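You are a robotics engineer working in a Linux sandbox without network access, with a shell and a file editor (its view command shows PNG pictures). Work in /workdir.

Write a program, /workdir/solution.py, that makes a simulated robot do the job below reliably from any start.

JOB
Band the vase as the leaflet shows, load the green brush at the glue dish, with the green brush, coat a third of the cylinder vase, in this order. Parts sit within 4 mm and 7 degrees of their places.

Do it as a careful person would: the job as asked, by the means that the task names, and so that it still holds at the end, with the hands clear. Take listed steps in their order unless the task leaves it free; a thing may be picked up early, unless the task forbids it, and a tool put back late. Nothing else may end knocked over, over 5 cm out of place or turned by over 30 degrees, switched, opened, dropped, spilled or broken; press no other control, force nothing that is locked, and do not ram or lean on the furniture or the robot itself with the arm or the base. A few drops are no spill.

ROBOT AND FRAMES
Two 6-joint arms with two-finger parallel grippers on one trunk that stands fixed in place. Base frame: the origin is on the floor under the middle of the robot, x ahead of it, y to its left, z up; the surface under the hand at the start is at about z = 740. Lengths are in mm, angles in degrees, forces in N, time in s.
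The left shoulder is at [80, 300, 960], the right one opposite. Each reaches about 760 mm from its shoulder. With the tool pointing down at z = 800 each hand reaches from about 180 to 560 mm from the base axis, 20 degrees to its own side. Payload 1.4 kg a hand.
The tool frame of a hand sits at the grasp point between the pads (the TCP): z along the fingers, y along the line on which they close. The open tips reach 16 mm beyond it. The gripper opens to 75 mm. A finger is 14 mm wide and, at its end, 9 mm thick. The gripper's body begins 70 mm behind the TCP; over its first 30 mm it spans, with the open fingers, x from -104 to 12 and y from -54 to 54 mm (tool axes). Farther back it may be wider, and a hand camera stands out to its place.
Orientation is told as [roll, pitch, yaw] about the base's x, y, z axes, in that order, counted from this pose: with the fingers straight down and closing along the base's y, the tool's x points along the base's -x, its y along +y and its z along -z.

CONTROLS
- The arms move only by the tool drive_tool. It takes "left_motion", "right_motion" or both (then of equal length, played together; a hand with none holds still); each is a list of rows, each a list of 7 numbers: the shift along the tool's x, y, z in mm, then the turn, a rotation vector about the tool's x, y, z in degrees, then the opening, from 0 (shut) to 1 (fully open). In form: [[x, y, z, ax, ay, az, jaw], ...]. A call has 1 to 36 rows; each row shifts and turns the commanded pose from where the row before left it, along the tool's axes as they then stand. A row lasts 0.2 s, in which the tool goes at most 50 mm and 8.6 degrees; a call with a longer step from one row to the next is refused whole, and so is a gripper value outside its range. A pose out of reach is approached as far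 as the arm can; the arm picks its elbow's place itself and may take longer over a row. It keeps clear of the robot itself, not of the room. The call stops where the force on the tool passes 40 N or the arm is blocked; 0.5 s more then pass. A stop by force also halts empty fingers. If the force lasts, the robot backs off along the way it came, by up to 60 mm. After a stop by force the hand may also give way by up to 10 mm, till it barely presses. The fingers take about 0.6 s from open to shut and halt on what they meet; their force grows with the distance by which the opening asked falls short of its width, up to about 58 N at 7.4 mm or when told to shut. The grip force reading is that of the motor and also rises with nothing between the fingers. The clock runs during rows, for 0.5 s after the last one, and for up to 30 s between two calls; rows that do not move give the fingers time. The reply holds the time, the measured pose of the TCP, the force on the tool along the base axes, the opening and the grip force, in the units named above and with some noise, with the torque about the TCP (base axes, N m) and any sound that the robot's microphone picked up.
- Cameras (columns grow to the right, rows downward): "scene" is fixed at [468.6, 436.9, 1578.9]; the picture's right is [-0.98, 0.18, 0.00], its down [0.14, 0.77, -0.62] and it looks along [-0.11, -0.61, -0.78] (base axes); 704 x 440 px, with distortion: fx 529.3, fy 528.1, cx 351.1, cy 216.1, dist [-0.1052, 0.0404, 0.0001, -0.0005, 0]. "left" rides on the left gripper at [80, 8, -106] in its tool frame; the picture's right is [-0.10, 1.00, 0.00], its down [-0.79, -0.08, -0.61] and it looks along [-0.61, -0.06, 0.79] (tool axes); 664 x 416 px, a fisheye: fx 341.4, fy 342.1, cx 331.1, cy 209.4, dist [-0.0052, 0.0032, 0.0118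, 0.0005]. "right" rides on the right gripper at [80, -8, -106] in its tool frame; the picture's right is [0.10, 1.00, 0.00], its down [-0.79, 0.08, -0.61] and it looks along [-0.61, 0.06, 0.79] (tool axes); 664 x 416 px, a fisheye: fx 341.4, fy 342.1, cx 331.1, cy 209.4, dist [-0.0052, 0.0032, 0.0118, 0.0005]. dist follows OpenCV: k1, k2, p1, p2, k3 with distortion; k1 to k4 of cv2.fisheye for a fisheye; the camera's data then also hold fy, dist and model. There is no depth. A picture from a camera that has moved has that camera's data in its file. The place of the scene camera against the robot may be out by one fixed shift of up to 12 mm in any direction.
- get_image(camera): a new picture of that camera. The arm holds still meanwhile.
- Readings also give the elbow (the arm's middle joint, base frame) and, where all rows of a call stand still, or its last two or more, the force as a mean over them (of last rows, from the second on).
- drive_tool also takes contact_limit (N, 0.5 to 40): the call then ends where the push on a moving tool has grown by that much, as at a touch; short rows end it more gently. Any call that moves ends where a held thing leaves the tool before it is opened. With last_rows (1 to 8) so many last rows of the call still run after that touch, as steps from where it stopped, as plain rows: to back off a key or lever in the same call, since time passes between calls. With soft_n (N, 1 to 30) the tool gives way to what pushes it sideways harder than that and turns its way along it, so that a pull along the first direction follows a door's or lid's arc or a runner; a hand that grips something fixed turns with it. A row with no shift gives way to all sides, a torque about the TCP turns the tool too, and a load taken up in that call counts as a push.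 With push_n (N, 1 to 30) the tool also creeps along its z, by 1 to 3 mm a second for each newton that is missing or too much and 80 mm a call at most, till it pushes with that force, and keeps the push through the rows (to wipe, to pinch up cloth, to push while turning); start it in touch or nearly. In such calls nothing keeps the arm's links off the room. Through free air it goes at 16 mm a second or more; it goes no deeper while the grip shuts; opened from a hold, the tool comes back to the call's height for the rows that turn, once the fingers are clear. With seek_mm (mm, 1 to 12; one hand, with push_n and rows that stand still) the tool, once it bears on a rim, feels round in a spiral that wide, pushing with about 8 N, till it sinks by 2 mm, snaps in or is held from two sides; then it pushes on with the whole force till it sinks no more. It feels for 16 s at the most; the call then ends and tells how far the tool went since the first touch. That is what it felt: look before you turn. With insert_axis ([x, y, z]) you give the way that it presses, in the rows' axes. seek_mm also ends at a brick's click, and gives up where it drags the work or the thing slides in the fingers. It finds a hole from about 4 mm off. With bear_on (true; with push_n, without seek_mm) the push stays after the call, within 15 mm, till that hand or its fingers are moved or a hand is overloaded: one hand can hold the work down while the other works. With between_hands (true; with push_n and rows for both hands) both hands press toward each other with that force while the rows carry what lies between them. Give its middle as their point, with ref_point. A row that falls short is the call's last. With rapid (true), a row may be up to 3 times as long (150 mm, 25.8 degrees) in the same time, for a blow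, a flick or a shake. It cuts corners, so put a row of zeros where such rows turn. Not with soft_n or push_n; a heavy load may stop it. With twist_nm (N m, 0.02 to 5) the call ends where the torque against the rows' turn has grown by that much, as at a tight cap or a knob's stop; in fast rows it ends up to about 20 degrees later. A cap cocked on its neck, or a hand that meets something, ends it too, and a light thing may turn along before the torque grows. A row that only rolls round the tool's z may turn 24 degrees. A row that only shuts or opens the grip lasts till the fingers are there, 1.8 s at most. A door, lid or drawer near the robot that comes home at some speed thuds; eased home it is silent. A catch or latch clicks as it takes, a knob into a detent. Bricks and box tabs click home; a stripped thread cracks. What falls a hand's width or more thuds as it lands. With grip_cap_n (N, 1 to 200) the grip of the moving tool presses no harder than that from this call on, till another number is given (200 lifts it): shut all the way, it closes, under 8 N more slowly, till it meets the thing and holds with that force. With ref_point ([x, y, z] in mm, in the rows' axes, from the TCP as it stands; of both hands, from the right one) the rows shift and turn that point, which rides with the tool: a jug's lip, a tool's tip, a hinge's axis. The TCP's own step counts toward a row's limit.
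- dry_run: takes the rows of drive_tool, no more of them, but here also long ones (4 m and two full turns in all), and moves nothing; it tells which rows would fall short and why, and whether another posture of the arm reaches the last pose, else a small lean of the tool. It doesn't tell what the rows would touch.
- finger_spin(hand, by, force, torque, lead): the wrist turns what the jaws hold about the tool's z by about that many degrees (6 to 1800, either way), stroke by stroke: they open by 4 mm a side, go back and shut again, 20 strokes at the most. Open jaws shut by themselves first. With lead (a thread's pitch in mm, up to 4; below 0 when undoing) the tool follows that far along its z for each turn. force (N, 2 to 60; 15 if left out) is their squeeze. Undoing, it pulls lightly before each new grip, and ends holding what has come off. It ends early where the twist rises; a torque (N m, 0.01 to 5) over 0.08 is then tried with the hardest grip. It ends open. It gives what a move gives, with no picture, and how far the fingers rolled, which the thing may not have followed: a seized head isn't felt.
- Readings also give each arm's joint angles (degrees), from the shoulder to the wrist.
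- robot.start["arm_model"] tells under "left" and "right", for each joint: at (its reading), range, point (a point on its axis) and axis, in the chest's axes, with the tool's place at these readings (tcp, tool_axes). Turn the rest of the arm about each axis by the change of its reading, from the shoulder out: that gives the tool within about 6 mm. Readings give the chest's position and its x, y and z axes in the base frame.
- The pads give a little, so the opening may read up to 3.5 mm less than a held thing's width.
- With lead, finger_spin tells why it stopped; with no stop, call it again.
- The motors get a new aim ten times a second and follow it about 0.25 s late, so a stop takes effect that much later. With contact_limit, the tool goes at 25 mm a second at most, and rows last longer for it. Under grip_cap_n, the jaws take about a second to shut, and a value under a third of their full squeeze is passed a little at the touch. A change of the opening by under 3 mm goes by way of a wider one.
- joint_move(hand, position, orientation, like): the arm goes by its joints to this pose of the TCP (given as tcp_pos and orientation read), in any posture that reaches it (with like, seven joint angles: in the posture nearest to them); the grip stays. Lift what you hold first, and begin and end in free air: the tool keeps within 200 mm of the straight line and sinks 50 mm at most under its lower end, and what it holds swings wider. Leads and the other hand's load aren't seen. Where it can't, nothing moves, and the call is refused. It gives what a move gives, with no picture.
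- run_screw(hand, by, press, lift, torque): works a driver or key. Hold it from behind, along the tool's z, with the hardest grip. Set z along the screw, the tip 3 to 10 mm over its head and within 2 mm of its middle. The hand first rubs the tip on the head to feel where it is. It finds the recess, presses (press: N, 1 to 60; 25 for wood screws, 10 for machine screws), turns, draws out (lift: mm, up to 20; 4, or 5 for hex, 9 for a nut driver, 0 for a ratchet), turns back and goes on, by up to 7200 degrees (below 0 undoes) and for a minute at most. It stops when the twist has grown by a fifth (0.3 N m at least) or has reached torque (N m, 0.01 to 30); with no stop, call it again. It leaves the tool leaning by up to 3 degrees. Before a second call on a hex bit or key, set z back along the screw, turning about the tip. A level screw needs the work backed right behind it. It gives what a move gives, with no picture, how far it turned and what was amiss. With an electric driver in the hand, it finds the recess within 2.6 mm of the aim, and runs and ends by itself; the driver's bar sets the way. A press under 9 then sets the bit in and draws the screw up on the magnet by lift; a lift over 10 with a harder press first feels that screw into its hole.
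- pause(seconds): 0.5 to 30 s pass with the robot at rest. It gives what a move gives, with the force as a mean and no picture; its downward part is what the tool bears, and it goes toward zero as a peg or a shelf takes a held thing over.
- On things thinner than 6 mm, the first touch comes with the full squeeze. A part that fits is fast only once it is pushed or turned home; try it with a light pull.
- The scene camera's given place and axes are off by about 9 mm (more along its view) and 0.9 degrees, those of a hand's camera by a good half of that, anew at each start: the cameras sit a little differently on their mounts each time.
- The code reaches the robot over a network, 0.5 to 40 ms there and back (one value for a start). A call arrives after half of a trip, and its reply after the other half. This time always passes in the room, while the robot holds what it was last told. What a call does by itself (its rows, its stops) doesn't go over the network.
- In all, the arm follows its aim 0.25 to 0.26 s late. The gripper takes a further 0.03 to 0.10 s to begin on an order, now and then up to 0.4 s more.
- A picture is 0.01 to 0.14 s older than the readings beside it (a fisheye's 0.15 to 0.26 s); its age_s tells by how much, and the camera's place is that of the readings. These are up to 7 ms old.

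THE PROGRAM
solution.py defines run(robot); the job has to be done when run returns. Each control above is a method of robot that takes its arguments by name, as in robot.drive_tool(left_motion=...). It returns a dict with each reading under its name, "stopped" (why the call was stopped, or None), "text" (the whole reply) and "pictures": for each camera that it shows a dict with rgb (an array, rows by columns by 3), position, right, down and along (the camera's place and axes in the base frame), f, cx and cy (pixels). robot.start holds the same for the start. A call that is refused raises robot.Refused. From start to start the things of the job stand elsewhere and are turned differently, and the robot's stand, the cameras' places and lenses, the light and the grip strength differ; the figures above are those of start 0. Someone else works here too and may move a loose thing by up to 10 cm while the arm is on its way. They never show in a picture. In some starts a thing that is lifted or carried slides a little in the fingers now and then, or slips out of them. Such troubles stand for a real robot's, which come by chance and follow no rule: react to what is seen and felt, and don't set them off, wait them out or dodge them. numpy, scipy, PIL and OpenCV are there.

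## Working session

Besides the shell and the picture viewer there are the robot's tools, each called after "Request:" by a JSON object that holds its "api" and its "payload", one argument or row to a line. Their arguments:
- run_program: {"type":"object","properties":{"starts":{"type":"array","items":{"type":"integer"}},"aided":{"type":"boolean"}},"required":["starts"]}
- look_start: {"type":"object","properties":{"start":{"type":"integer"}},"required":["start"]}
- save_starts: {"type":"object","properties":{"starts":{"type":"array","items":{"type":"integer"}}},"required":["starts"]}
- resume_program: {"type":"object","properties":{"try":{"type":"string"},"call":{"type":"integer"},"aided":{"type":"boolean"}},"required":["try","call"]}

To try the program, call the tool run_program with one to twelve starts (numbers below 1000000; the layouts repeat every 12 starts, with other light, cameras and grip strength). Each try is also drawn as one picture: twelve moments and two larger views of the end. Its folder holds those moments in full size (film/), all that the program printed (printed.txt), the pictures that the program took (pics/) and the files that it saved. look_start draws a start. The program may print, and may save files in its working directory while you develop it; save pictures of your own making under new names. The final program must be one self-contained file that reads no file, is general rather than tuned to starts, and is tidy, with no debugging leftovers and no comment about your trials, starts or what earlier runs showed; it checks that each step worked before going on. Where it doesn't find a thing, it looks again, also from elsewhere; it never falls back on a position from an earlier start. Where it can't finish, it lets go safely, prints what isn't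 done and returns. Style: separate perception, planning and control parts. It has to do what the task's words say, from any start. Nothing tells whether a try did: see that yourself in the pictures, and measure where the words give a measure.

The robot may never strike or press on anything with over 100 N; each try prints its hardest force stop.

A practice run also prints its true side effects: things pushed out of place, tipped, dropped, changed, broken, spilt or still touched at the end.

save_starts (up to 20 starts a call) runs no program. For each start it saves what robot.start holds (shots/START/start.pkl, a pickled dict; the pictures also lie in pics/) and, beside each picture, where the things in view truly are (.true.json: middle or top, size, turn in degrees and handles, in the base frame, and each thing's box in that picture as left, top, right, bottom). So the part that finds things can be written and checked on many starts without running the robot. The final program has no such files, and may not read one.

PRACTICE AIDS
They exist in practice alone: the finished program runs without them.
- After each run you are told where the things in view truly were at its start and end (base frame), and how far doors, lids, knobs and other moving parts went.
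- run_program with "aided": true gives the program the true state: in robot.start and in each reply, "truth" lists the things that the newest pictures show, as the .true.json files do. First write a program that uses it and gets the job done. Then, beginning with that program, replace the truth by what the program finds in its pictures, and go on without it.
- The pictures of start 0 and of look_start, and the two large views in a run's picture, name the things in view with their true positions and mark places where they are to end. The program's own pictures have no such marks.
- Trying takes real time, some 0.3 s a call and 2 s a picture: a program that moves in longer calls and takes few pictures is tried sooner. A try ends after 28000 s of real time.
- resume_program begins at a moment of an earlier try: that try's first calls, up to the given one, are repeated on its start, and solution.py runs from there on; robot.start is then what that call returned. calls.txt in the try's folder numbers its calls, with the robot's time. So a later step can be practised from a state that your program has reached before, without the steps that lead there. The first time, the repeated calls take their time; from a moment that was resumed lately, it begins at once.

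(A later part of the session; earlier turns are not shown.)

```bash
cd /workdir && wc -l src/* && cat src/00_head.py src/20_body.py
```

```text
    17 src/00_head.py
   105 src/10_geometry.py
    28 src/12_solids.py
   153 src/20_body.py
   273 src/30_view.py
   258 src/35_shapes.py
   157 src/36_search.py
   137 src/40_calibration.py
   219 src/45_scene.py
   121 src/50_room.py
    48 src/52_plans.py
   159 src/54_grasps.py
   243 src/56_brushwork.py
   152 src/60_control.py
   159 src/65_hands.py
   210 src/70_assembly.py
   221 src/80_coating.py
   109 src/90_run.py
  2769 total
"""Band the vase as the leaflet shows, load the green brush with glue and coat a third of the vase.

Parts of this file: geometry, the robot's body, perception, planning, control, and the job.
Lengths are in mm and angles in degrees; a pose is a 4 x 4 matrix in the base frame.
"""
import contextlib
import copy
import itertools
import math
from dataclasses import dataclass, field, replace
from typing import Callable

import cv2
import numpy as np
from scipy.ndimage import maximum_filter
from scipy.spatial.transform import Rotation


# ======================================================================================
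# The robot's body
# ======================================================================================

HANDS = ("left", "right")
SIDE = {"left": 1, "right": -1}
OTHER = {"left": "right", "right": "left"}
FULL_OPENING = 75.0
FINGERS_DOWN = np.diag([-1.0, 1.0, -1.0])

UPPER_ARM, FOREARM, WRIST_LINK = 264.0, np.array([-60.0, 0.0, 245.0]), 73.8
WRIST_TO_TCP = np.array([44.2, 0.0, 166.5])
JOINT_AXES = np.array([Z, Y, Y, Y, X, Z])
JOINT_SKEWS = np.cross(np.eye(3), JOINT_AXES[:, None])
JOINT_ZERO = np.array([0, 0, 0, 0, 90.0, 0])
JOINT_LOW = np.array([-145.0, -85.0, 22.0, -85.0, 6.0, -115.0])
JOINT_HIGH = np.array([145.0, 115.0, 170.0, 86.0, 174.0, 115.0])
LINK_MASSES = np.array([0.0, 1.0, 0.9, 0.45, 0.35, 0.55])
LINK_CENTRES = np.array([(0, 0, 0, 1), (0, 0, 132, 1), (-50, 0, 130, 1), (20, 0, 50, 1), (0, 0, 30, 1), (0, 0, 70, 1)], float)


def tool_rotation(yaw, tilt=0.0, lean=0.0):
    """Fingers down with the camera behind them as seen along `yaw`, then tilted that way and leant to its left."""
    return turn(yaw * Z) @ turn(-tilt * Y) @ turn(lean * X) @ FINGERS_DOWN


def read_pose(reply, hand):
    rotation = Rotation.from_euler("xyz", reply[hand + "_orientation"], degrees=True).as_matrix()
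    return pose(rotation @ FINGERS_DOWN, reply[hand + "_tcp_pos"])


def link_frames(hand, joints):
    """Frames of the six joints and of the tool, for one posture or an array of them.

    Both arms count their angles as the right one does."""
    angles = (np.asarray(joints) - JOINT_ZERO)[..., None, None] * RAD
    frames = np.zeros(angles.shape[:-3] + (7, 4, 4)) + np.eye(4)
    frames[..., :6, :3, :3] += np.sin(angles) * JOINT_SKEWS + (1 - np.cos(angles)) * (JOINT_SKEWS @ JOINT_SKEWS)
    frames[..., :3, 3] = [(60, 300 * SIDE[hand], 960), 20 * X, UPPER_ARM * Z, FOREARM, WRIST_LINK * Z, 0 * Z, WRIST_TO_TCP]
    for link in range(1, 7):
        frames[..., link, :, :] = frames[..., link - 1, :, :] @ frames[..., link, :, :]
    return frames


def tool_pose(hand, joints):
    return link_frames(hand, joints)[..., 6, :, :]


def solve_joints(hand, tool, slack=0.0):
    """Joint angles that give a tool pose, or None where it is out of reach."""
    wrist = carry(tool, -WRIST_TO_TCP) - (60, 300 * SIDE[hand], 960)
    swing = heading(wrist)
    rotation = turn(-swing * Z) @ tool[:3, :3]
    pitch = math.atan2(rotation[0, 2], rotation[2, 2]) % (2 * math.pi)
    out = math.hypot(wrist[0], wrist[1]) - 20 - WRIST_LINK * math.sin(pitch)
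    up = wrist[2] - WRIST_LINK * math.cos(pitch)
    fore = math.hypot(FOREARM[0], FOREARM[2])
    cosine = (out ** 2 + up ** 2 - UPPER_ARM ** 2 - fore ** 2) / (2 * UPPER_ARM * fore)
    if abs(cosine) > 1:
        return None
    bend = math.acos(cosine)
    shoulder = math.atan2(out, up) - math.atan2(fore * math.sin(bend), UPPER_ARM + fore * cosine)
    elbow = bend + math.atan2(-FOREARM[0], FOREARM[2])
    sideways = math.asin(min(max(-rotation[1, 2], -1), 1))
    roll = math.atan2(rotation[1, 0], rotation[1, 1])
    joints = np.r_[swing, np.degrees([shoulder, elbow, pitch - shoulder - elbow, sideways, roll])] + JOINT_ZERO
    return joints if np.all(joints >= JOINT_LOW - slack) and np.all(joints <= JOINT_HIGH + slack) else None


def joint_jacobian(frames, point):
    """Step of a frame at `point` on the tool per degree of each joint."""
    axes = np.einsum("jab,jb->ja", frames[:6, :3, :3], JOINT_AXES)
    return np.r_[np.cross(axes, point - frames[:6, :3, 3]).T * RAD, axes.T]


def gravity_torques(frames):
    """The arm's own weight on each joint, in N m."""
    axes = np.einsum("...jab,jb->...ja", frames[..., :6, :3, :3], JOINT_AXES)
    centres = np.einsum("...jab,jb->...ja", frames[..., :6, :3, :], LINK_CENTRES)
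    moments = np.cumsum((centres * LINK_MASSES[:, None])[..., ::-1, :], axis=-2)[..., ::-1, :]
    levers = moments - frames[..., :6, :3, 3] * np.cumsum(LINK_MASSES[::-1])[::-1, None]
    return -9.81e-3 * (axes[..., 0] * levers[..., 1] - axes[..., 1] * levers[..., 0])


def nominal_mount(hand):
    """The hand camera's pose in the tool frame."""
    side = SIDE[hand]
    axes = [[-0.0974 * side, 0.9952, 0], [-0.7871, -0.0769 * side, -0.612], [-0.6091, -0.0597 * side, 0.7908]]
    left, _, right = np.linalg.svd(np.transpose(axes))
    return pose(left @ right, (79.5, 7.75 * side, -107.1))


def box_points(xs, ys, zs):
    return np.array(list(itertools.product(xs, ys, zs)), float)


def gripper_hulls(hand, opening):
    """Convex pieces that cover the gripper as its own camera sees it, in the tool frame."""
    tip = [(7.5, 0, 15.5), (7.5, 2.2, 14.5), (-4, 0, 15.5), (-16.4, 0, 1.6)]
    waist = [(7.5, 0, -12.7), (7.5, 6.8, -12.7), (-25.5, 0, -12.7)]
    root = [(7.5, 22.5, -50.5), (7.5, 26, -68), (7.5, 0, -68), (-62, 0, -68), (-62, 26, -68)]
    hulls = [(np.array(piece) + opening / 2 * Y) * [1, side, 1] for piece in (tip + waist, waist + root) for side in (-1, 1)]
    bar = box_points((0, 7.5), SIDE[hand] * (opening / 2 + np.linspace(-36, 26, 6)), (-64, -76))
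    return hulls + [bar, box_points((-100, 1), np.linspace(-50, 50, 7), (-70.5, -100))]


def ball_row(a, b, count):
    """Balls (x, y, z, radius) evenly from one to another."""
    return np.linspace(a, b, count)


FINGER_BALLS = np.vstack([ball_row((5, 1.5, 13, 2.5), (-2, 1.5, 13, 2.5), 2), ball_row((4, 2, 5, 3.5), (-10, 2, 5, 3), 3),
                          ball_row((3, 3, -4, 4), (-16, 2, -4, 4), 3), ball_row((3, 4, -14, 5), (-22, 4, -14, 5), 3),
                          ball_row((0, 7, -28, 8), (-28, 7, -28, 8), 3), ball_row((-4, 12, -46, 12), (-42, 12, -46, 12), 3),
                          ball_row((-5, 14, -62, 13), (-70, 14, -62, 13), 4)])
PLATE_BALLS = np.c_[box_points((-90, -61, -32, -3), (-39, -13, 13, 39), [-82]), np.full(16, 16.0)]
HOUSING_BALLS = ball_row((-44, 0, -112, 34), (-44, 0, -166, 34), 3)
ARM_BALLS = {1: ball_row((0, 0, 80, 50), (0, 0, 264, 55), 5),
             2: ball_row((-55, 0, 30, 45), (-60, 0, 245, 40), 6),
             3: np.array([(-35, 0, 35, 36), (-58, 0, 74, 38)], float)}


def finger_balls(opening):
    finger = FINGER_BALLS + [0, opening / 2, 0, 0]
    return np.vstack([finger, finger * [1, -1, 1, 1]])


def palm_balls(hand):
    camera = np.vstack([ball_row((5, 0, -126, 10), (62, 6 * SIDE[hand], -114, 10), 4), (85, 8 * SIDE[hand], -112, 20)])
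    return np.vstack([PLATE_BALLS, HOUSING_BALLS, camera])


def hand_balls(hand, opening):
    """Balls that fill the gripper and its camera, in the tool frame."""
    return np.vstack([finger_balls(opening), palm_balls(hand)])


def carry_balls(frame, balls):
    return np.c_[carry(frame, balls[:, :3]), balls[:, 3]]


def backed_off(tool, distance):
    return tool @ pose(position=-distance * Z)


def body_balls(frames, on_tool):
    """The arm's balls and those on the tool in the base frame, for one posture's frames or an array of them."""
    placed = []
    for link, balls in [*ARM_BALLS.items(), (6, on_tool)]:
        centres = balls[:, :3] @ np.swapaxes(frames[..., link, :3, :3], -1, -2) + frames[..., link, None, :3, 3]
        placed.append(np.concatenate([centres, np.broadcast_to(balls[:, 3:], centres.shape[:-1] + (1,))], axis=-1))
    return np.concatenate(placed, axis=-2)
```

```bash
cd /workdir && cat src/54_grasps.py src/52_plans.py
```

```text
# ======================================================================================
# Planning: how to take the parts and where to build
# ======================================================================================

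HOVER, LIFT = 22.0, 35.0
FINGER_GRACE = 12.0
SPINS = np.arange(0, 360, 10.0)


@dataclass
class Grasp:
    """How to take a thing: its pose in the tool frame, the range of the fingers' opening on it and their opening before,
    from how far back along them to come, and how the hand's camera may correct that pose."""
    in_hand: np.ndarray
    widths: tuple
    dislike: float = 0.0
    opening: float = FULL_OPENING
    hand: str = ""
    stand_off: float = 60.0
    spread: tuple = GRIP_SPREAD
    for_painting: bool = False

    def holds_at(self, opening):
        return self.widths[0] < opening < self.widths[1]


def hold(tilt, height, in_tool):
    """A round thing's pose in the frame of a tilted tool, where its axis at some height passes a point."""
    return pose(position=in_tool) @ inverse(pose(tool_rotation(0, tilt), height * Z))


def clasps(kind):
    """The ways to hold a round thing across its middle."""
    widths = kind.grip_width - 3.5, kind.grip_width + 3.5
    if kind is VASE:
        for tilt in (25, 35, 45, 55):
            under_palm = (60 - kind.radius * math.sin(tilt * RAD)) / math.cos(tilt * RAD)
            yield Grasp(hold(tilt, kind.height - under_palm, -2 * X), widths, abs(tilt - 27) / 5)
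        for tilt, height in itertools.product((63, 70, 77, 84, 88, 92), (64, 72, 80)):
            yield Grasp(hold(tilt, height, 7 * Z - 2 * X), widths, tilt / 6)
    else:
        for tilt, higher in itertools.product((-15, -5, 5, 15, 25, 35, 45), (0, 3)):
            yield Grasp(hold(tilt, max(kind.height - 1, 19) + higher, -4 * X), widths, abs(tilt - 30) / 4 + higher)


def pinches(band):
    """The ways to hold a band by its wall, which need less room but only serve to move it."""
    for tilt, side in itertools.product((-20, -10, 5, 20), (-1, 1)):
        yield Grasp(hold(tilt, 20, side * (band.radius - 2) * Y - 4 * X), (0.6, 13.0), abs(tilt - 10) / 6, opening=30.0)


def squared(kind, in_hand, grasp):
    """A thing's pose in the tool frame once the closing fingers have pushed it square between them."""
    axis = in_hand[:3, 2 if kind.radius else 0]
    turned = pose(turn(turn_between(axis, axis * (1, 0, 1)))) @ in_hand
    return shifted(turned, Y * ((0 if kind is BRUSH else grasp.in_hand[1, 3]) - turned[1, 3]))


def slip_between(before, after):
    """How far a held thing has slid through the fingers, and by what angle it has turned in them."""
    return np.array([length((after @ inverse(before))[:3, 3]), length(difference(after, before)[3:])])


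def spun(frame, spin):
    return frame @ pose(turn(spin * Z))


def depth_of_reach(kind, in_hand):
    """How far a held part can follow its axis into its seat before the vase's top nears the palm."""
    seat = SEATS[kind]
    depths = np.arange(seat.mouth - seat.rest, 0, -2.0)
    if seat.base is not VASE:
        return depths[0]
    hand = np.vstack([PLATE_BALLS, HOUSING_BALLS])
    gaps = [(drum(VASE.radius, -200, depth).at(in_hand).distance(hand[:, :3]) - hand[:, 3]).min() for depth in depths]
    return depths[np.argmax(np.array(gaps) > 3)]


def hover_of(kind):
    """How high over its goal a thing is brought. The vase may have slid far down in the fingers by then."""
    return 2 * HOVER if kind is VASE else HOVER


def best_arrival(space, kind, in_hand, frame, depth):
    """The least effort and the spin with which a held round thing can come down its axis to below a frame."""
    def effort(spin):
        end = spun(frame, spin) @ pose(position=-depth * Z) @ inverse(in_hand)
        return space.effort([shifted(end, (depth + hover_of(kind)) * frame[:3, 2]), end, backed_off(end, 80)], grace=FINGER_GRACE)
    return min((effort(spin), spin) for spin in SPINS)


def seat_of(scene, kind, in_hand):
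    """The frame of the mouth that a part's foot has to reach, and how far it then goes down."""
    seat = SEATS[kind]
    return scene.places[seat.base] @ pose(position=seat.mouth * Z), depth_of_reach(kind, in_hand)


def best_departure(space, kind, place, in_hand):
    """The least effort with which a round thing can be taken, and the spin and the stand-off for it."""
    top = max(carry(place, kind.balls[:, :3])[:, 2] + kind.balls[:, 3])
    options = []
    for spin in SPINS:
        tool = spun(place, spin) @ inverse(in_hand)
        stand_off = float(np.clip((top + 35 - tool[2, 3]) / max(-tool[2, 2], 0.01), 60, 130))
        options.append((space.effort([tool, backed_off(tool, stand_off), shifted(tool, LIFT * Z)], grace=FINGER_GRACE), spin, stand_off))
    return min(options)


def plan_grasp(scene, kind, place, grasps, space_for, site=None):
    """The easiest grasp of a round thing with which it can also be put on a site or else on its seat; or None."""
    least, best = math.inf, None
    for grasp, hand in itertools.product(sorted(grasps, key=lambda grasp: grasp.dislike), HANDS):
        if grasp.dislike >= least:
            break
        effort, spin, stand_off = best_departure(space_for(hand, [kind], grasp.opening), kind, place, grasp.in_hand)
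        effort += grasp.dislike
        if effort < least:
            goal, beside = ((site, 0.0), [kind]) if site is not None else (seat_of(scene, kind, grasp.in_hand), [kind, VASE])
            effort += best_arrival(space_for(hand, beside, grasp.opening), kind, grasp.in_hand, *goal)[0]
        if effort < least:
            least, best = effort, replace(grasp, in_hand=spun(grasp.in_hand, -spin), hand=hand, stand_off=stand_off)
    return best


def reach_from(hand, point):
    return length(np.subtract(point[:2], (60, 300 * SIDE[hand])))


def is_good_site(scene, place):
    """Whether the vase can be built up and coated on a pedestal that stands there."""
    before_leaflet = -local(scene.places[LEAFLET], place[:3, 3])[1]
    return (scene.is_level(place) and before_leaflet > 55
            and 330 < reach_from("right", place[:3, 3]) < 560 and 420 < reach_from("left", place[:3, 3]) < 670)


def free_sites(scene, kind, place):
    """Places on the board for a thing, first those with room, in easy reach and near to where it is."""
    points = carry(scene.calibration.board, level_grid((-160, -70), (161, 71), 14.0, 0).reshape(-1, 3))
    gaps = np.min([solid.distance(points + 8 * Z) for solid in scene.solids([kind])], axis=0) - kind.radius
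    ways = np.linalg.norm(points - place[:3, 3], axis=1)
    right, left = (np.array([reach_from(hand, point) for point in points]) for hand in ("right", "left"))
    strains = np.maximum(right - 490, 0) + (np.maximum(left - 600, 0) if kind is PEDESTAL else np.maximum(260 - right, 0))
    inside = np.all(np.abs(local(scene.calibration.board, points)[:, :2]) < BOARD_HALF - kind.radius - 4, axis=1)
    order = np.argsort(np.maximum(55 - gaps, 0) + 0.15 * ways + 0.5 * strains)
    sites = [flat_pose(*points[k]) for k in order if gaps[k] > 12 and inside[k]]
    return [site for site in sites if kind is not PEDESTAL or is_good_site(scene, site)]


def plan_move(scene, kind, space_for):
    """A grasp and a site that bring the pedestal to where the vase can be built, or a band to where it can be clasped."""
    for site in free_sites(scene, kind, scene.places[kind])[:24:3]:
        if kind is PEDESTAL or plan_grasp(scene, kind, site, clasps(kind), space_for):
            grasps = clasps(kind) if kind.height > WIDE_BAND.height else [*clasps(kind), *pinches(kind)]
            grasp = plan_grasp(scene, kind, scene.places[kind], grasps, space_for, site)
            if grasp:
                return grasp, site
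    return None


# ======================================================================================
# Planning: where to look from
# ======================================================================================

def bearing_from(hand, point):
    return heading(np.asarray(point) - (60, 300 * SIDE[hand], 0))


def joint_margin(joints):
    return float(np.minimum(joints - JOINT_LOW, JOINT_HIGH - joints).min())


def viewpoints(space, point, distance, elevation, bearing=None, leeway=math.inf):
    """Postures from which the hand's camera has a point in plain view, those nearest to the wish first and shunned ones last."""
    mount = space.calibration.mount[space.hand]
    aim = mount[:3, :3] @ turn(15 * X) @ Z
    ahead = bearing_from(space.hand, point)
    bearing = ahead if bearing is None else bearing
    options = itertools.product(ahead + np.arange(-100, 101, 12.5), range(-30, 70, 8), (1.0, 1.2, 1.45, 1.8))
    options = [(abs(wrap(yaw - bearing)) * 0.6 + abs(67 - tilt - elevation) + 60 * (farther - 1), yaw, tilt, farther) for yaw, tilt, farther in options]
    shunned = []
    for _, yaw, tilt, farther in sorted(option for option in options if option[0] < leeway):
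        rotation = tool_rotation(yaw, tilt)
        eye = point - rotation @ aim * distance * farther
        joints = space.joints_for(pose(rotation, eye - rotation @ mount[:3, 3]))
        if joints is not None and joint_margin(joints) > 3 and space.clearance(joints) > 25 and space.in_sight(eye, point):
            if space.setbacks_near(joints):
                shunned.append(joints)
            else:
                yield joints
    yield from shunned


def parking_pose(hand):
    return pose(tool_rotation(0), (275, 320 * SIDE[hand], 985))


def lookouts(board, near=None):
    """The rounds of a search, each a list of looks: hand, point, distance and elevation."""
    rounds = [(("right", 0, 0, 380, 55), ("right", 170, -20, 330, 75), ("left", 0, 0, 380, 55), ("left", -250, 0, 330, 55)),
              (("left", -120, -90, 300, 70), ("left", -330, 110, 300, 45), ("right", 220, 90, 300, 60)),
              (("right", -120, 100, 330, 45), ("right", 260, -90, 300, 80), ("left", 120, -110, 330, 60))]
    if near is not None:
        yield [(hand, near, 320, 55) for hand in HANDS]
    for looks in rounds:
        yield [(hand, carry(board, (x, y, 0)), distance, elevation) for hand, x, y, distance, elevation in looks]
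```

```bash
cd /workdir && cat src/56_brushwork.py src/65_hands.py
```

```text
# ======================================================================================
# Planning: how to hold the brush, dip it and stroke with it
# ======================================================================================

PAINTER, HELPER = "left", "right"
PEN_TILT, PEN_STATION = 80.0, -62.0
END_ON_SPREAD = (1.5, 1.0, 0.0, 1.5, 3.0, 2.0)


def pen_grasps():
    """The painter's grasps: near the handle's end, with the brush nearly along the fingers and its flat face toward them."""
    poses = [pose(turn((PEN_TILT - 180) * Y) @ turn(roll * X), -3 * X) @ pose(position=-PEN_STATION * X) for roll in (90, -90)]
    return [Grasp(in_hand, (3.5, 11.0), 0.0, 40.0, PAINTER, 70.0, END_ON_SPREAD, True) for in_hand in poses]


def sunk_fingers(board, tool, opening, margin):
    """How far the fingertips are under the ground, which is the board's top within a margin around it, and how low they reach."""
    fingers = carry_balls(tool, finger_balls(opening))
    ground = np.where(beyond_board(board, fingers[:, :3])[0] < fingers[:, 3] + margin, BOARD_Z, TABLE_Z)
    undersides = fingers[:, 2] - fingers[:, 3]
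    return max((ground - undersides).max(), 0), undersides.min()


CENTRED = [(34.0, 0, 5), (25.0, 0, 5), (19.0, 0, 5)]
OFF_CENTRE = [(25.0, side * aside, margin) for side in (-1, 1) for aside, margin in ((6, 5), (8.5, 4), (9.5, 1))]


def cross_grasps(scene, hand, place, space_for, ways=CENTRED + OFF_CENTRE, count=8):
    """The few easiest grasps across its handle with which a hand can take the brush from a place.

    Each way is an opening, how far aside of the handle it is centred, and the margin kept to the board's edge."""
    board, options, grasps = scene.calibration.board, [], []
    for (opening, aside, margin), station, flip, tilt in itertools.product(ways, (10, 22, -2, 32, -18), (180, 0), (-8, 5, 18, 30, 42, 54)):
        rotation, handle = tool_rotation(heading(place[:3, 0]) + flip, tilt), carry(place, station * X)
        handle[2] = max(handle[2], on_ground(board, handle[None])[0, 2] + HANDLE_RADIUS)
        tool = pose(rotation, handle + rotation @ (0, aside, -4))
        rise, lowest = sunk_fingers(board, tool, opening, margin)
        if handle[2] - (lowest + rise) > 3.5:
            dislike = (34 - opening) / 1.5 + abs(aside) + 5 * (5 - margin) + abs(station - 12) / 4 + abs(tilt - 15) / 8 + 3 * (flip == 0)
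            options.append(Grasp(inverse(shifted(tool, max(rise - 1.5, 0) * Z)) @ place, (6.0, 14.0), dislike, opening, hand))
    spaces = {opening: space_for(hand, [BRUSH], opening) for opening, _, _ in ways}
    for grasp in sorted(options, key=lambda grasp: grasp.dislike):
        if len(grasps) == count and grasp.dislike > grasps[-1].dislike:
            break
        tool = place @ inverse(grasp.in_hand)
        grasp.dislike += spaces[grasp.opening].effort([tool, backed_off(tool, 60), shifted(tool, LIFT * Z)], grace=FINGER_GRACE)
        if grasp.dislike < math.inf:
            grasps = sorted([*grasps, grasp], key=lambda grasp: grasp.dislike)[:count]
    return grasps


def brush_places(scene, home=None):
    """Places to lay the brush: at its home or beside that, on its rests, and on free parts of the board."""
    board = scene.calibration.board

    def room_at(place):
        points = carry(place, BRUSH.balls[:, :3])
        level = np.ptp(on_ground(board, points)[:, 2]) == 0
        return level * min(solid.distance(points).min() for solid in scene.solids([BRUSH]))

    def lying_at(points, yaws):
        return list(lying(on_ground(board, points) + HANDLE_RADIUS * Z, yaws))

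    places = []
    if home is not None:
        beside = home[:3, 3] + np.outer((15, -15, 30, -30), np.cross(Z, home[:3, 0]))
        places += [home] + [place for place in lying_at(beside, [heading(home[:3, 0])]) if room_at(place) > 15]
    places += [spun(board @ BRUSH_ON_RESTS, yaw) for yaw in (0, 180)]
    free = lying_at(carry(board, level_grid((-140, -70), (141, 71), 35.0, 0).reshape(-1, 3)), np.arange(0, 360, 30))
    free = [place for place in free if room_at(place) > 25 and reach_from(HELPER, place[:3, 3]) < 520]
    return places + sorted(free, key=lambda place: -min(room_at(place), 70) + length(place[:3, 3] - board[:3, 3]) / 10)[:24]


def unrolled(brush, up):
    """The brush's frame, turned about its length till its z is as near to a direction as can be."""
    along = brush[:3, 0]
    across = unit(np.cross(up, along))
    return pose(np.c_[along, across, np.cross(along, across)], brush[:3, 3])


def laying_pose(in_hand, place):
    """The tool's pose that holds the brush along a place, with the fingers leaning to neither side."""
    return unrolled(place, Z) @ inverse(unrolled(in_hand, -Z - X))


def plan_laying(space, in_hand, opening, places):
    """The brush's pose from which a hand can let it go onto the first of some places; or None.

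    Where the hand has no room to hold it flat, its bristles touch down first."""
    tip = pose(position=BRUSH_TIP * X)
    for slope, place in itertools.product((0, 20, 28), places):
        brush = unrolled(place, Z) @ tip @ pose(turn(slope * Y), slope / 3 * Z) @ inverse(tip)
        rise = max(sunk_fingers(space.calibration.board, laying_pose(in_hand, brush), opening, 4)[0] - 1.5, 0)
        tool = laying_pose(in_hand, shifted(brush, rise * Z))
        if rise < 6 and space.effort([tool, backed_off(tool, 60), shifted(tool, LIFT * Z)], grace=FINGER_GRACE) < math.inf:
            return shifted(brush, rise * Z)
    return None


def drop_risk(board, brush):
    """How bad it would be if the brush slipped out at a pose: it should fall no great way, and well inside the table's near edge."""
    _, inward, height = local(board, brush[:3, 3])
    return height / 15 + max(-30 - inward, 0) / 3


def plan_handover(held, grasps, space_for):
    """A pose of the brush at which it can pass from one grasp to one of some others, and that one; or None."""
    spaces = {hand: space_for(hand, [BRUSH], 12) for hand in HANDS}
    board, rng, options = spaces[PAINTER].calibration.board, np.random.default_rng(0), []
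    for grasp in itertools.islice(itertools.cycle(grasps), 6000):
        yaw, slope, roll, *place = rng.uniform((-110, -20, -180, -300, -130, 60), (20, 50, 180, 100, 80, 300))
        frame = pose(turn(yaw * Z) @ turn(slope * Y) @ turn(roll * X), carry(board, place))
        margin = 20.0
        for each, share in itertools.product((held, grasp), (0, 1)):
            if margin > 5:
                joints = solve_joints(each.hand, backed_off(frame @ inverse(each.in_hand), share * each.stand_off))
                margin = min(margin, 0 if joints is None else joint_margin(joints))
        if margin > 5 and min(solid.distance(carry(frame, BRUSH.balls[:, :3])).min() for solid in spaces[PAINTER].solids + spaces[PAINTER].ground) > 40:
            options.append((drop_risk(board, frame) - margin, frame, grasp))

    def effort(frame, grasp):
        total = grasp.dislike + drop_risk(board, frame)
        for one, other in ((held, grasp), (grasp, held)):
            joints, tool = spaces[other.hand].joints_for(frame @ inverse(other.in_hand)), frame @ inverse(one.in_hand)
            if joints is None or total == math.inf:
                return math.inf
            space = replace(spaces[one.hand], on_tool=hand_balls(one.hand, one.opening), other_arm=spaces[other.hand].balls_at(joints))
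            total += space.effort([tool, backed_off(tool, one.stand_off)], least_gap=18)
        return total

    efforts = [(effort(*option[1:]), *option[1:]) for option in sorted(options, key=lambda option: option[0])[:300]]
    least, frame, grasp = min(efforts, key=lambda entry: entry[0], default=(math.inf, None, None))
    return (frame, grasp) if least < math.inf else None


def tip_frame(in_hand):
    """The frame of the brush's tip in the painter's tool frame: x along the brush, z up the bristles' width."""
    width = in_hand[:3, 1]
    return unrolled(in_hand @ pose(position=BRUSH_TIP * X), width * np.sign(-width[0]))


def pointing(tip, yaw, slope, roll=0.0):
    return pose(turn(yaw * Z) @ turn(slope * Y) @ turn(roll * X), tip)


def brush_space(space, in_hand):
    """The painter's room where the bristles are meant to touch."""
    return replace(space, on_tool=np.vstack([hand_balls(PAINTER, 8), carry_balls(in_hand, BRUSH.balls[:-3])]))


def plan_showing(painter, helper, in_hand):
    """A pose of the brush's tip, and the helper's posture from which its camera faces the flat of the bristles; or None."""
    board, options = painter.calibration.board, []
    for x, y, z, yaw, slope in itertools.product(range(-220, 61, 70), (-70, 0, 70), (110, 170, 230, 290), range(-84, -11, 18), (12, 26)):
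        tip = pointing(carry(board, (x, y, z)), yaw, slope)
        options.append((drop_risk(board, tip @ pose(position=-BRUSH_TIP * X)) + painter.effort([tip @ inverse(tip_frame(in_hand))], 30), tip))
    for _, tip in sorted((option for option in options if option[0] < math.inf), key=lambda option: option[0]):
        space = replace(helper, other_arm=painter.balls_at(painter.joints_for(tip @ inverse(tip_frame(in_hand)))))
        joints = next(viewpoints(space, carry(tip, -70 * X), 250, 18, heading(tip[:3, 1]), leeway=16), None)
        if joints is not None and not helper.setbacks_near(joints):
            return tip, joints
    return None


DISH_FLOOR, ABOVE_DISH = 2.0, 45.0
BRUSH_PROFILE = np.vstack([np.linspace((0, 0, -10), (-28, 0, -10), 5), np.linspace((-35, 0, -8.6), (-62, 0, -4.8), 5),
                           np.linspace((-72, 0, -5.5), (-130, 0, -5.5), 6), [(0, 0, 10)]])


def room_in_dish(points):
    """How far points in the dish's frame are from its wall: inside of it or above it."""
    beyond = np.abs(points[:, :2]) - (GLUE_HALF - GLUE_CORNER)
    inside = GLUE_CORNER - np.linalg.norm(np.maximum(beyond, 0), axis=1) - np.minimum(beyond.max(1), 0)
    return np.maximum(inside - 4, points[:, 2] - DISH_HEIGHT).min()


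def plan_dip(space, in_hand, dish):
    """The pose of the brush's tip, in the dish's frame, with its lower corner on the floor; or None."""
    space = replace(space, solids=[solid for solid in space.solids if solid.distance(carry(dish, 10 * Z)) > 0])
    options = []
    for swing, slope in itertools.product(range(-60, 61, 10), range(22, 63, 5)):
        yaw = bearing_from(PAINTER, dish[:3, 3]) + swing - heading(dish[:3, 0])
        corners = [pointing(along * direction(yaw) + DISH_FLOOR * Z, yaw, slope) for along in range(-10, 41, 5)]
        tip = max((corner @ pose(position=BRUSH_HALF_WIDTH * Z) for corner in corners), key=lambda tip: room_in_dish(carry(tip, BRUSH_PROFILE)))
        room = room_in_dish(carry(tip, BRUSH_PROFILE))
        if room > 1:
            tool = dish @ tip @ inverse(tip_frame(in_hand))
            options.append((brush_space(space, in_hand).effort([tool, shifted(tool, ABOVE_DISH * Z)]) + 3 * max(9 - room, 0) + slope / 10, tip))
    least, tip = min(options, key=lambda option: option[0], default=(math.inf, None))
    return tip if least < math.inf else None


STRIPE = 12
STROKE_TOP, STROKE_BOTTOM = 120.0, 42.0
ANGLES_OF_ATTACK = [*itertools.product((14, 25, 36), (8, 18, 30, 42)), (50, 8), (50, 18)]
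SKID = 0.3


@dataclass
class Stroke:
    """A stripe down the vase between its bands. The brush meets the glass at the grazing angle, whose sign tells from which side."""
    azimuth: float
    grazing: float
    slope: float
    effort: float = math.inf

    def tool(self, in_hand, vase, height, gap, back=0.0):
        """The tool's pose with the tip at a height on the vase and a gap from it, drawn back from there along the brush.

        The tip's edge lies along the glass, with its upper and its lower end pressed a little harder from stripe to stripe.
        Pressed on, the tip skids some way round the vase, so it is aimed short of its stripe."""
        aim = self.azimuth - SKID * self.grazing
        tip = carry(vase, height * Z) + (VASE.radius + gap) * direction(aim)
        yaw = aim + math.copysign(90, self.grazing) + self.grazing
        roll = math.atan(math.sin(self.slope * RAD) * math.tan(self.grazing * RAD)) / RAD + (4 if self.azimuth // STRIPE % 2 else -4)
        return pointing(tip, yaw, self.slope, roll) @ pose(position=-back * X) @ inverse(tip_frame(in_hand))

    def pressing(self, in_hand, vase, height, harder):
        """The tool's pose that presses the tip on. High up the vase gives way; lower down the wrist has to, which it does sideways."""
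        sideways = 1 + 4.5 * (STROKE_TOP - height) / (STROKE_TOP - STROKE_BOTTOM) + harder
        return self.tool(in_hand, vase, height, -4 - sideways, sideways * abs(math.sin(self.grazing * RAD)))

    def way_out(self, in_hand, vase, height):
        return [self.tool(in_hand, vase, height, 10), self.tool(in_hand, vase, height, 18, 45)]


def plan_stroke(space, in_hand, vase, azimuth):
    """The easiest stroke down a stripe; its effort is infinite where there is none."""
    space, strokes = brush_space(space, in_hand), []
    for (grazing, slope), side in itertools.product(ANGLES_OF_ATTACK, (-1, 1)):
        stroke = Stroke(azimuth, side * grazing, slope)
        ends = [stroke.tool(in_hand, vase, height, gap, back) for gap, back in ((-10, 0), (18, 45)) for height in (STROKE_TOP, STROKE_BOTTOM)]
        stroke.effort = space.effort(ends, least_gap=8) + max(25 - grazing, 3 * (grazing - 25)) / 6 + slope / 5
        strokes.append(stroke)
    return min(strokes, key=lambda stroke: stroke.effort)


def plan_sweep(space, in_hand, vase, offset):
    """The azimuths of the stripes that the brush can reach, in their order round the vase from the side that faces away from the painter."""
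    far_side = bearing_from(PAINTER, vase[:3, 3]) // STRIPE * STRIPE + offset
    return [azimuth for azimuth in far_side + np.arange(0, 360, STRIPE) if plan_stroke(space, in_hand, vase, azimuth).effort < math.inf]

# ======================================================================================
# Control: both arms and the cameras
# ======================================================================================

class Worker:
    """Looks, and moves the arms through the scene."""

    def __init__(self, robot):
        self.robot, self.scene = robot, Scene()
        self.calibration = self.scene.calibration
        listeners = []
        self.arms = {hand: Arm(robot, hand, listeners) for hand in HANDS}

    def tool(self, hand):
        return self.calibration.tool(self.arms[hand].posture)

    def missing(self):
        held = [arm.held for arm in self.arms.values()]
        return [kind for kind in KINDS if kind not in self.scene.places and kind not in held]

    def on_tool(self, hand):
        arm = self.arms[hand]
        held = [] if arm.held is None else [carry_balls(arm.in_hand, arm.held.balls)]
        return np.vstack([hand_balls(hand, arm.opening), *held])

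    def space(self, hand, without=()):
        other = OTHER[hand]
        other_arm = body_balls(self.calibration.frames(other, self.arms[other].joints), self.on_tool(other))
        solids = self.scene.solids(without) + self.scene.unexplored(self.missing())
        return Space(self.calibration, hand, self.on_tool(hand), self.scene.ground(), solids, other_arm, self.arms[hand].shunned)

    def empty_space(self, hand, without=(), opening=FULL_OPENING):
        """The room for a hand that is open and empty, once the other one is parked."""
        other = OTHER[hand]
        parked = body_balls(link_frames(other, solve_joints(other, parking_pose(other))), hand_balls(other, FULL_OPENING))
        return replace(self.space(hand, without), on_tool=hand_balls(hand, opening), other_arm=parked)

    def view_of(self, picture, camera):
        """A picture, placed as well as is known, with the robot's own body marked in it."""
        view = View(picture)
        view.posture = self.arms[camera].posture if camera in HANDS else None
        view.pose = self.calibration.camera(view)[0]
        for hand, arm in self.arms.items():
            if hand == camera:
                for hull in gripper_hulls(hand, arm.opening):
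                    view.hide(carry(self.tool(hand), hull))
            else:
                view.hide_behind_balls(body_balls(self.calibration.frames(hand, arm.joints), hand_balls(hand, arm.opening)))
        view.hide_behind_boxes([solid for solid in TRUNK if not solid.round])
        return view

    def look(self, camera, learn=True):
        """A new view. What it shows of the board improves the calibration, unless that is to hold still."""
        view = self.view_of(self.robot.get_image(camera=camera)["pictures"][camera], camera)
        if learn and self.calibration.board_settled:
            self.calibration.learn(view)
        return view

    def try_go(self, hand, postures):
        """Go to the first of some postures to which there is a clear way."""
        space = self.space(hand)
        for joints in itertools.islice(postures, 5):
            path = None if joints is None else space.route(self.arms[hand].angles, joints)
            if path is not None:
                self.arms[hand].follow(path)
                return True
        return False

    def go(self, hand, tool):
        if not self.try_go(hand, [self.calibration.joints_for(hand, tool, slack=1.5)]):
            raise Setback(f"there is no clear way for the {hand} hand")

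    def slide(self, hand, tool, speed=50.0, free=True):
        """Move the tool in a straight line, to one pose or through several."""
        path, space = [self.arms[hand].angles], self.space(hand)
        for corner in np.reshape(tool, (-1, 4, 4)):
            leg = space.line(path[-1], corner, 3)
            if leg is None:
                raise Setback(f"the {hand} hand cannot reach that far")
            path.extend(leg[1:])
        self.arms[hand].follow(np.array(path), speed, free)

    def reach(self, hand, tool):
        """Slide to a pose, and once more if the joints have stuck short of it."""
        for speed, free, good_enough in ((40, True, 2.0), (20, False, 7.0)):
            self.slide(hand, tool, speed, free)
            if length(difference(self.tool(hand), tool)[:3]) < good_enough:
                return
        raise Setback(f"something holds the {hand} hand back")

    def withdraw(self, hand, distance):
        """Draw a hand back along its fingers, as far as it can up to a distance."""
        space, arm = self.space(hand), self.arms[hand]
        for share in (1.0, 0.7, 0.4):
            path = space.line(arm.angles, backed_off(self.tool(hand), share * distance))
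            if path is not None and space.clearance(path[-1]) > min(space.clearance(path[0]), 5):
                return arm.follow(path, 80)

    def back_out(self, hand):
        """Take a hand that is near something straight away from it. A part may be on its seat, so it only goes up."""
        space, arm, tool = self.space(hand), self.arms[hand], self.tool(hand)
        gap = space.clearance(arm.angles)
        ways = [Z] if arm.held in (PEDESTAL, *SEATS) else [-tool[:3, 2], Z]
        for way, distance in itertools.product(ways, (90, 130, 50)):
            path = space.line(arm.angles, shifted(tool, distance * way))
            if gap < 20 and path is not None and space.clearance(path[-1]) > max(gap + 3, -5 if arm.held else -math.inf):
                return arm.follow(path, 70)

    def is_parked(self, hand):
        return length(difference(self.tool(hand), parking_pose(hand))[:3]) < 25

    def park(self, hand):
        if not self.is_parked(hand):
            self.go(hand, parking_pose(hand))

    def park_both(self):
        """Park the hands in whichever order leaves them a way."""
        with contextlib.suppress(Setback):
            self.park("left")
        self.park("right")
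        self.park("left")

    def look_at(self, hand, point, distance, elevation):
        """A view of a point from about this distance and height, or None where the hand cannot get one."""
        return self.look(hand) if self.try_go(hand, viewpoints(self.space(hand), point, distance, elevation)) else None

    def descent(self, hand, point):
        """How a point on the tool moves per degree of each joint, and per mm that the shoulder alone lowers it."""
        slopes = joint_jacobian(self.calibration.frames(hand, self.arms[hand].joints), point)[:3]
        return slopes, slopes[:, SHOULDER] / -slopes[2, SHOULDER]

    def nudge(self, hand, point, shift, within):
        """Shift a point on the tool sideways, by tenths of a mm, counted across the way that it will descend."""
        arm = self.arms[hand]
        on_tool, goal = local(self.tool(hand), point), point + shift
        slopes, downward = self.descent(hand, point)
        across = np.c_[np.eye(2), downward[:2]]
        pairs = ([3, 4], [2, 4], [3, 0], [2, 0])
        joints = next((pair for pair in pairs if np.linalg.svd(across @ slopes[:, pair])[1][-1] > 1.3), pairs[-1])
        trim = np.zeros(2)
        for _ in range(3):
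            miss = across @ (goal - carry(self.tool(hand), on_tool))
            if length(miss) < within:
                break
            angles = arm.angles[joints] + np.linalg.solve(across @ slopes[:, joints], miss)
            arm.wiggle(joints, angles + trim)
            trim += 0.6 * (angles - arm.angles[joints])

    def lower(self, hand, point, distance):
        """Lower a point on the tool by the shoulder alone, till it is there or meets something. Tells how far it went."""
        on_tool, travel = local(self.tool(hand), point), 0.0
        for _ in range(3):
            self.arms[hand].turn_shoulder((travel - distance) / self.descent(hand, point)[0][2, SHOULDER])
            before, travel = travel, point[2] - carry(self.tool(hand), on_tool)[2]
            if (distance - travel) * np.sign(distance) < 3 or abs(travel - before) < 1.5:
                break
        return travel
```

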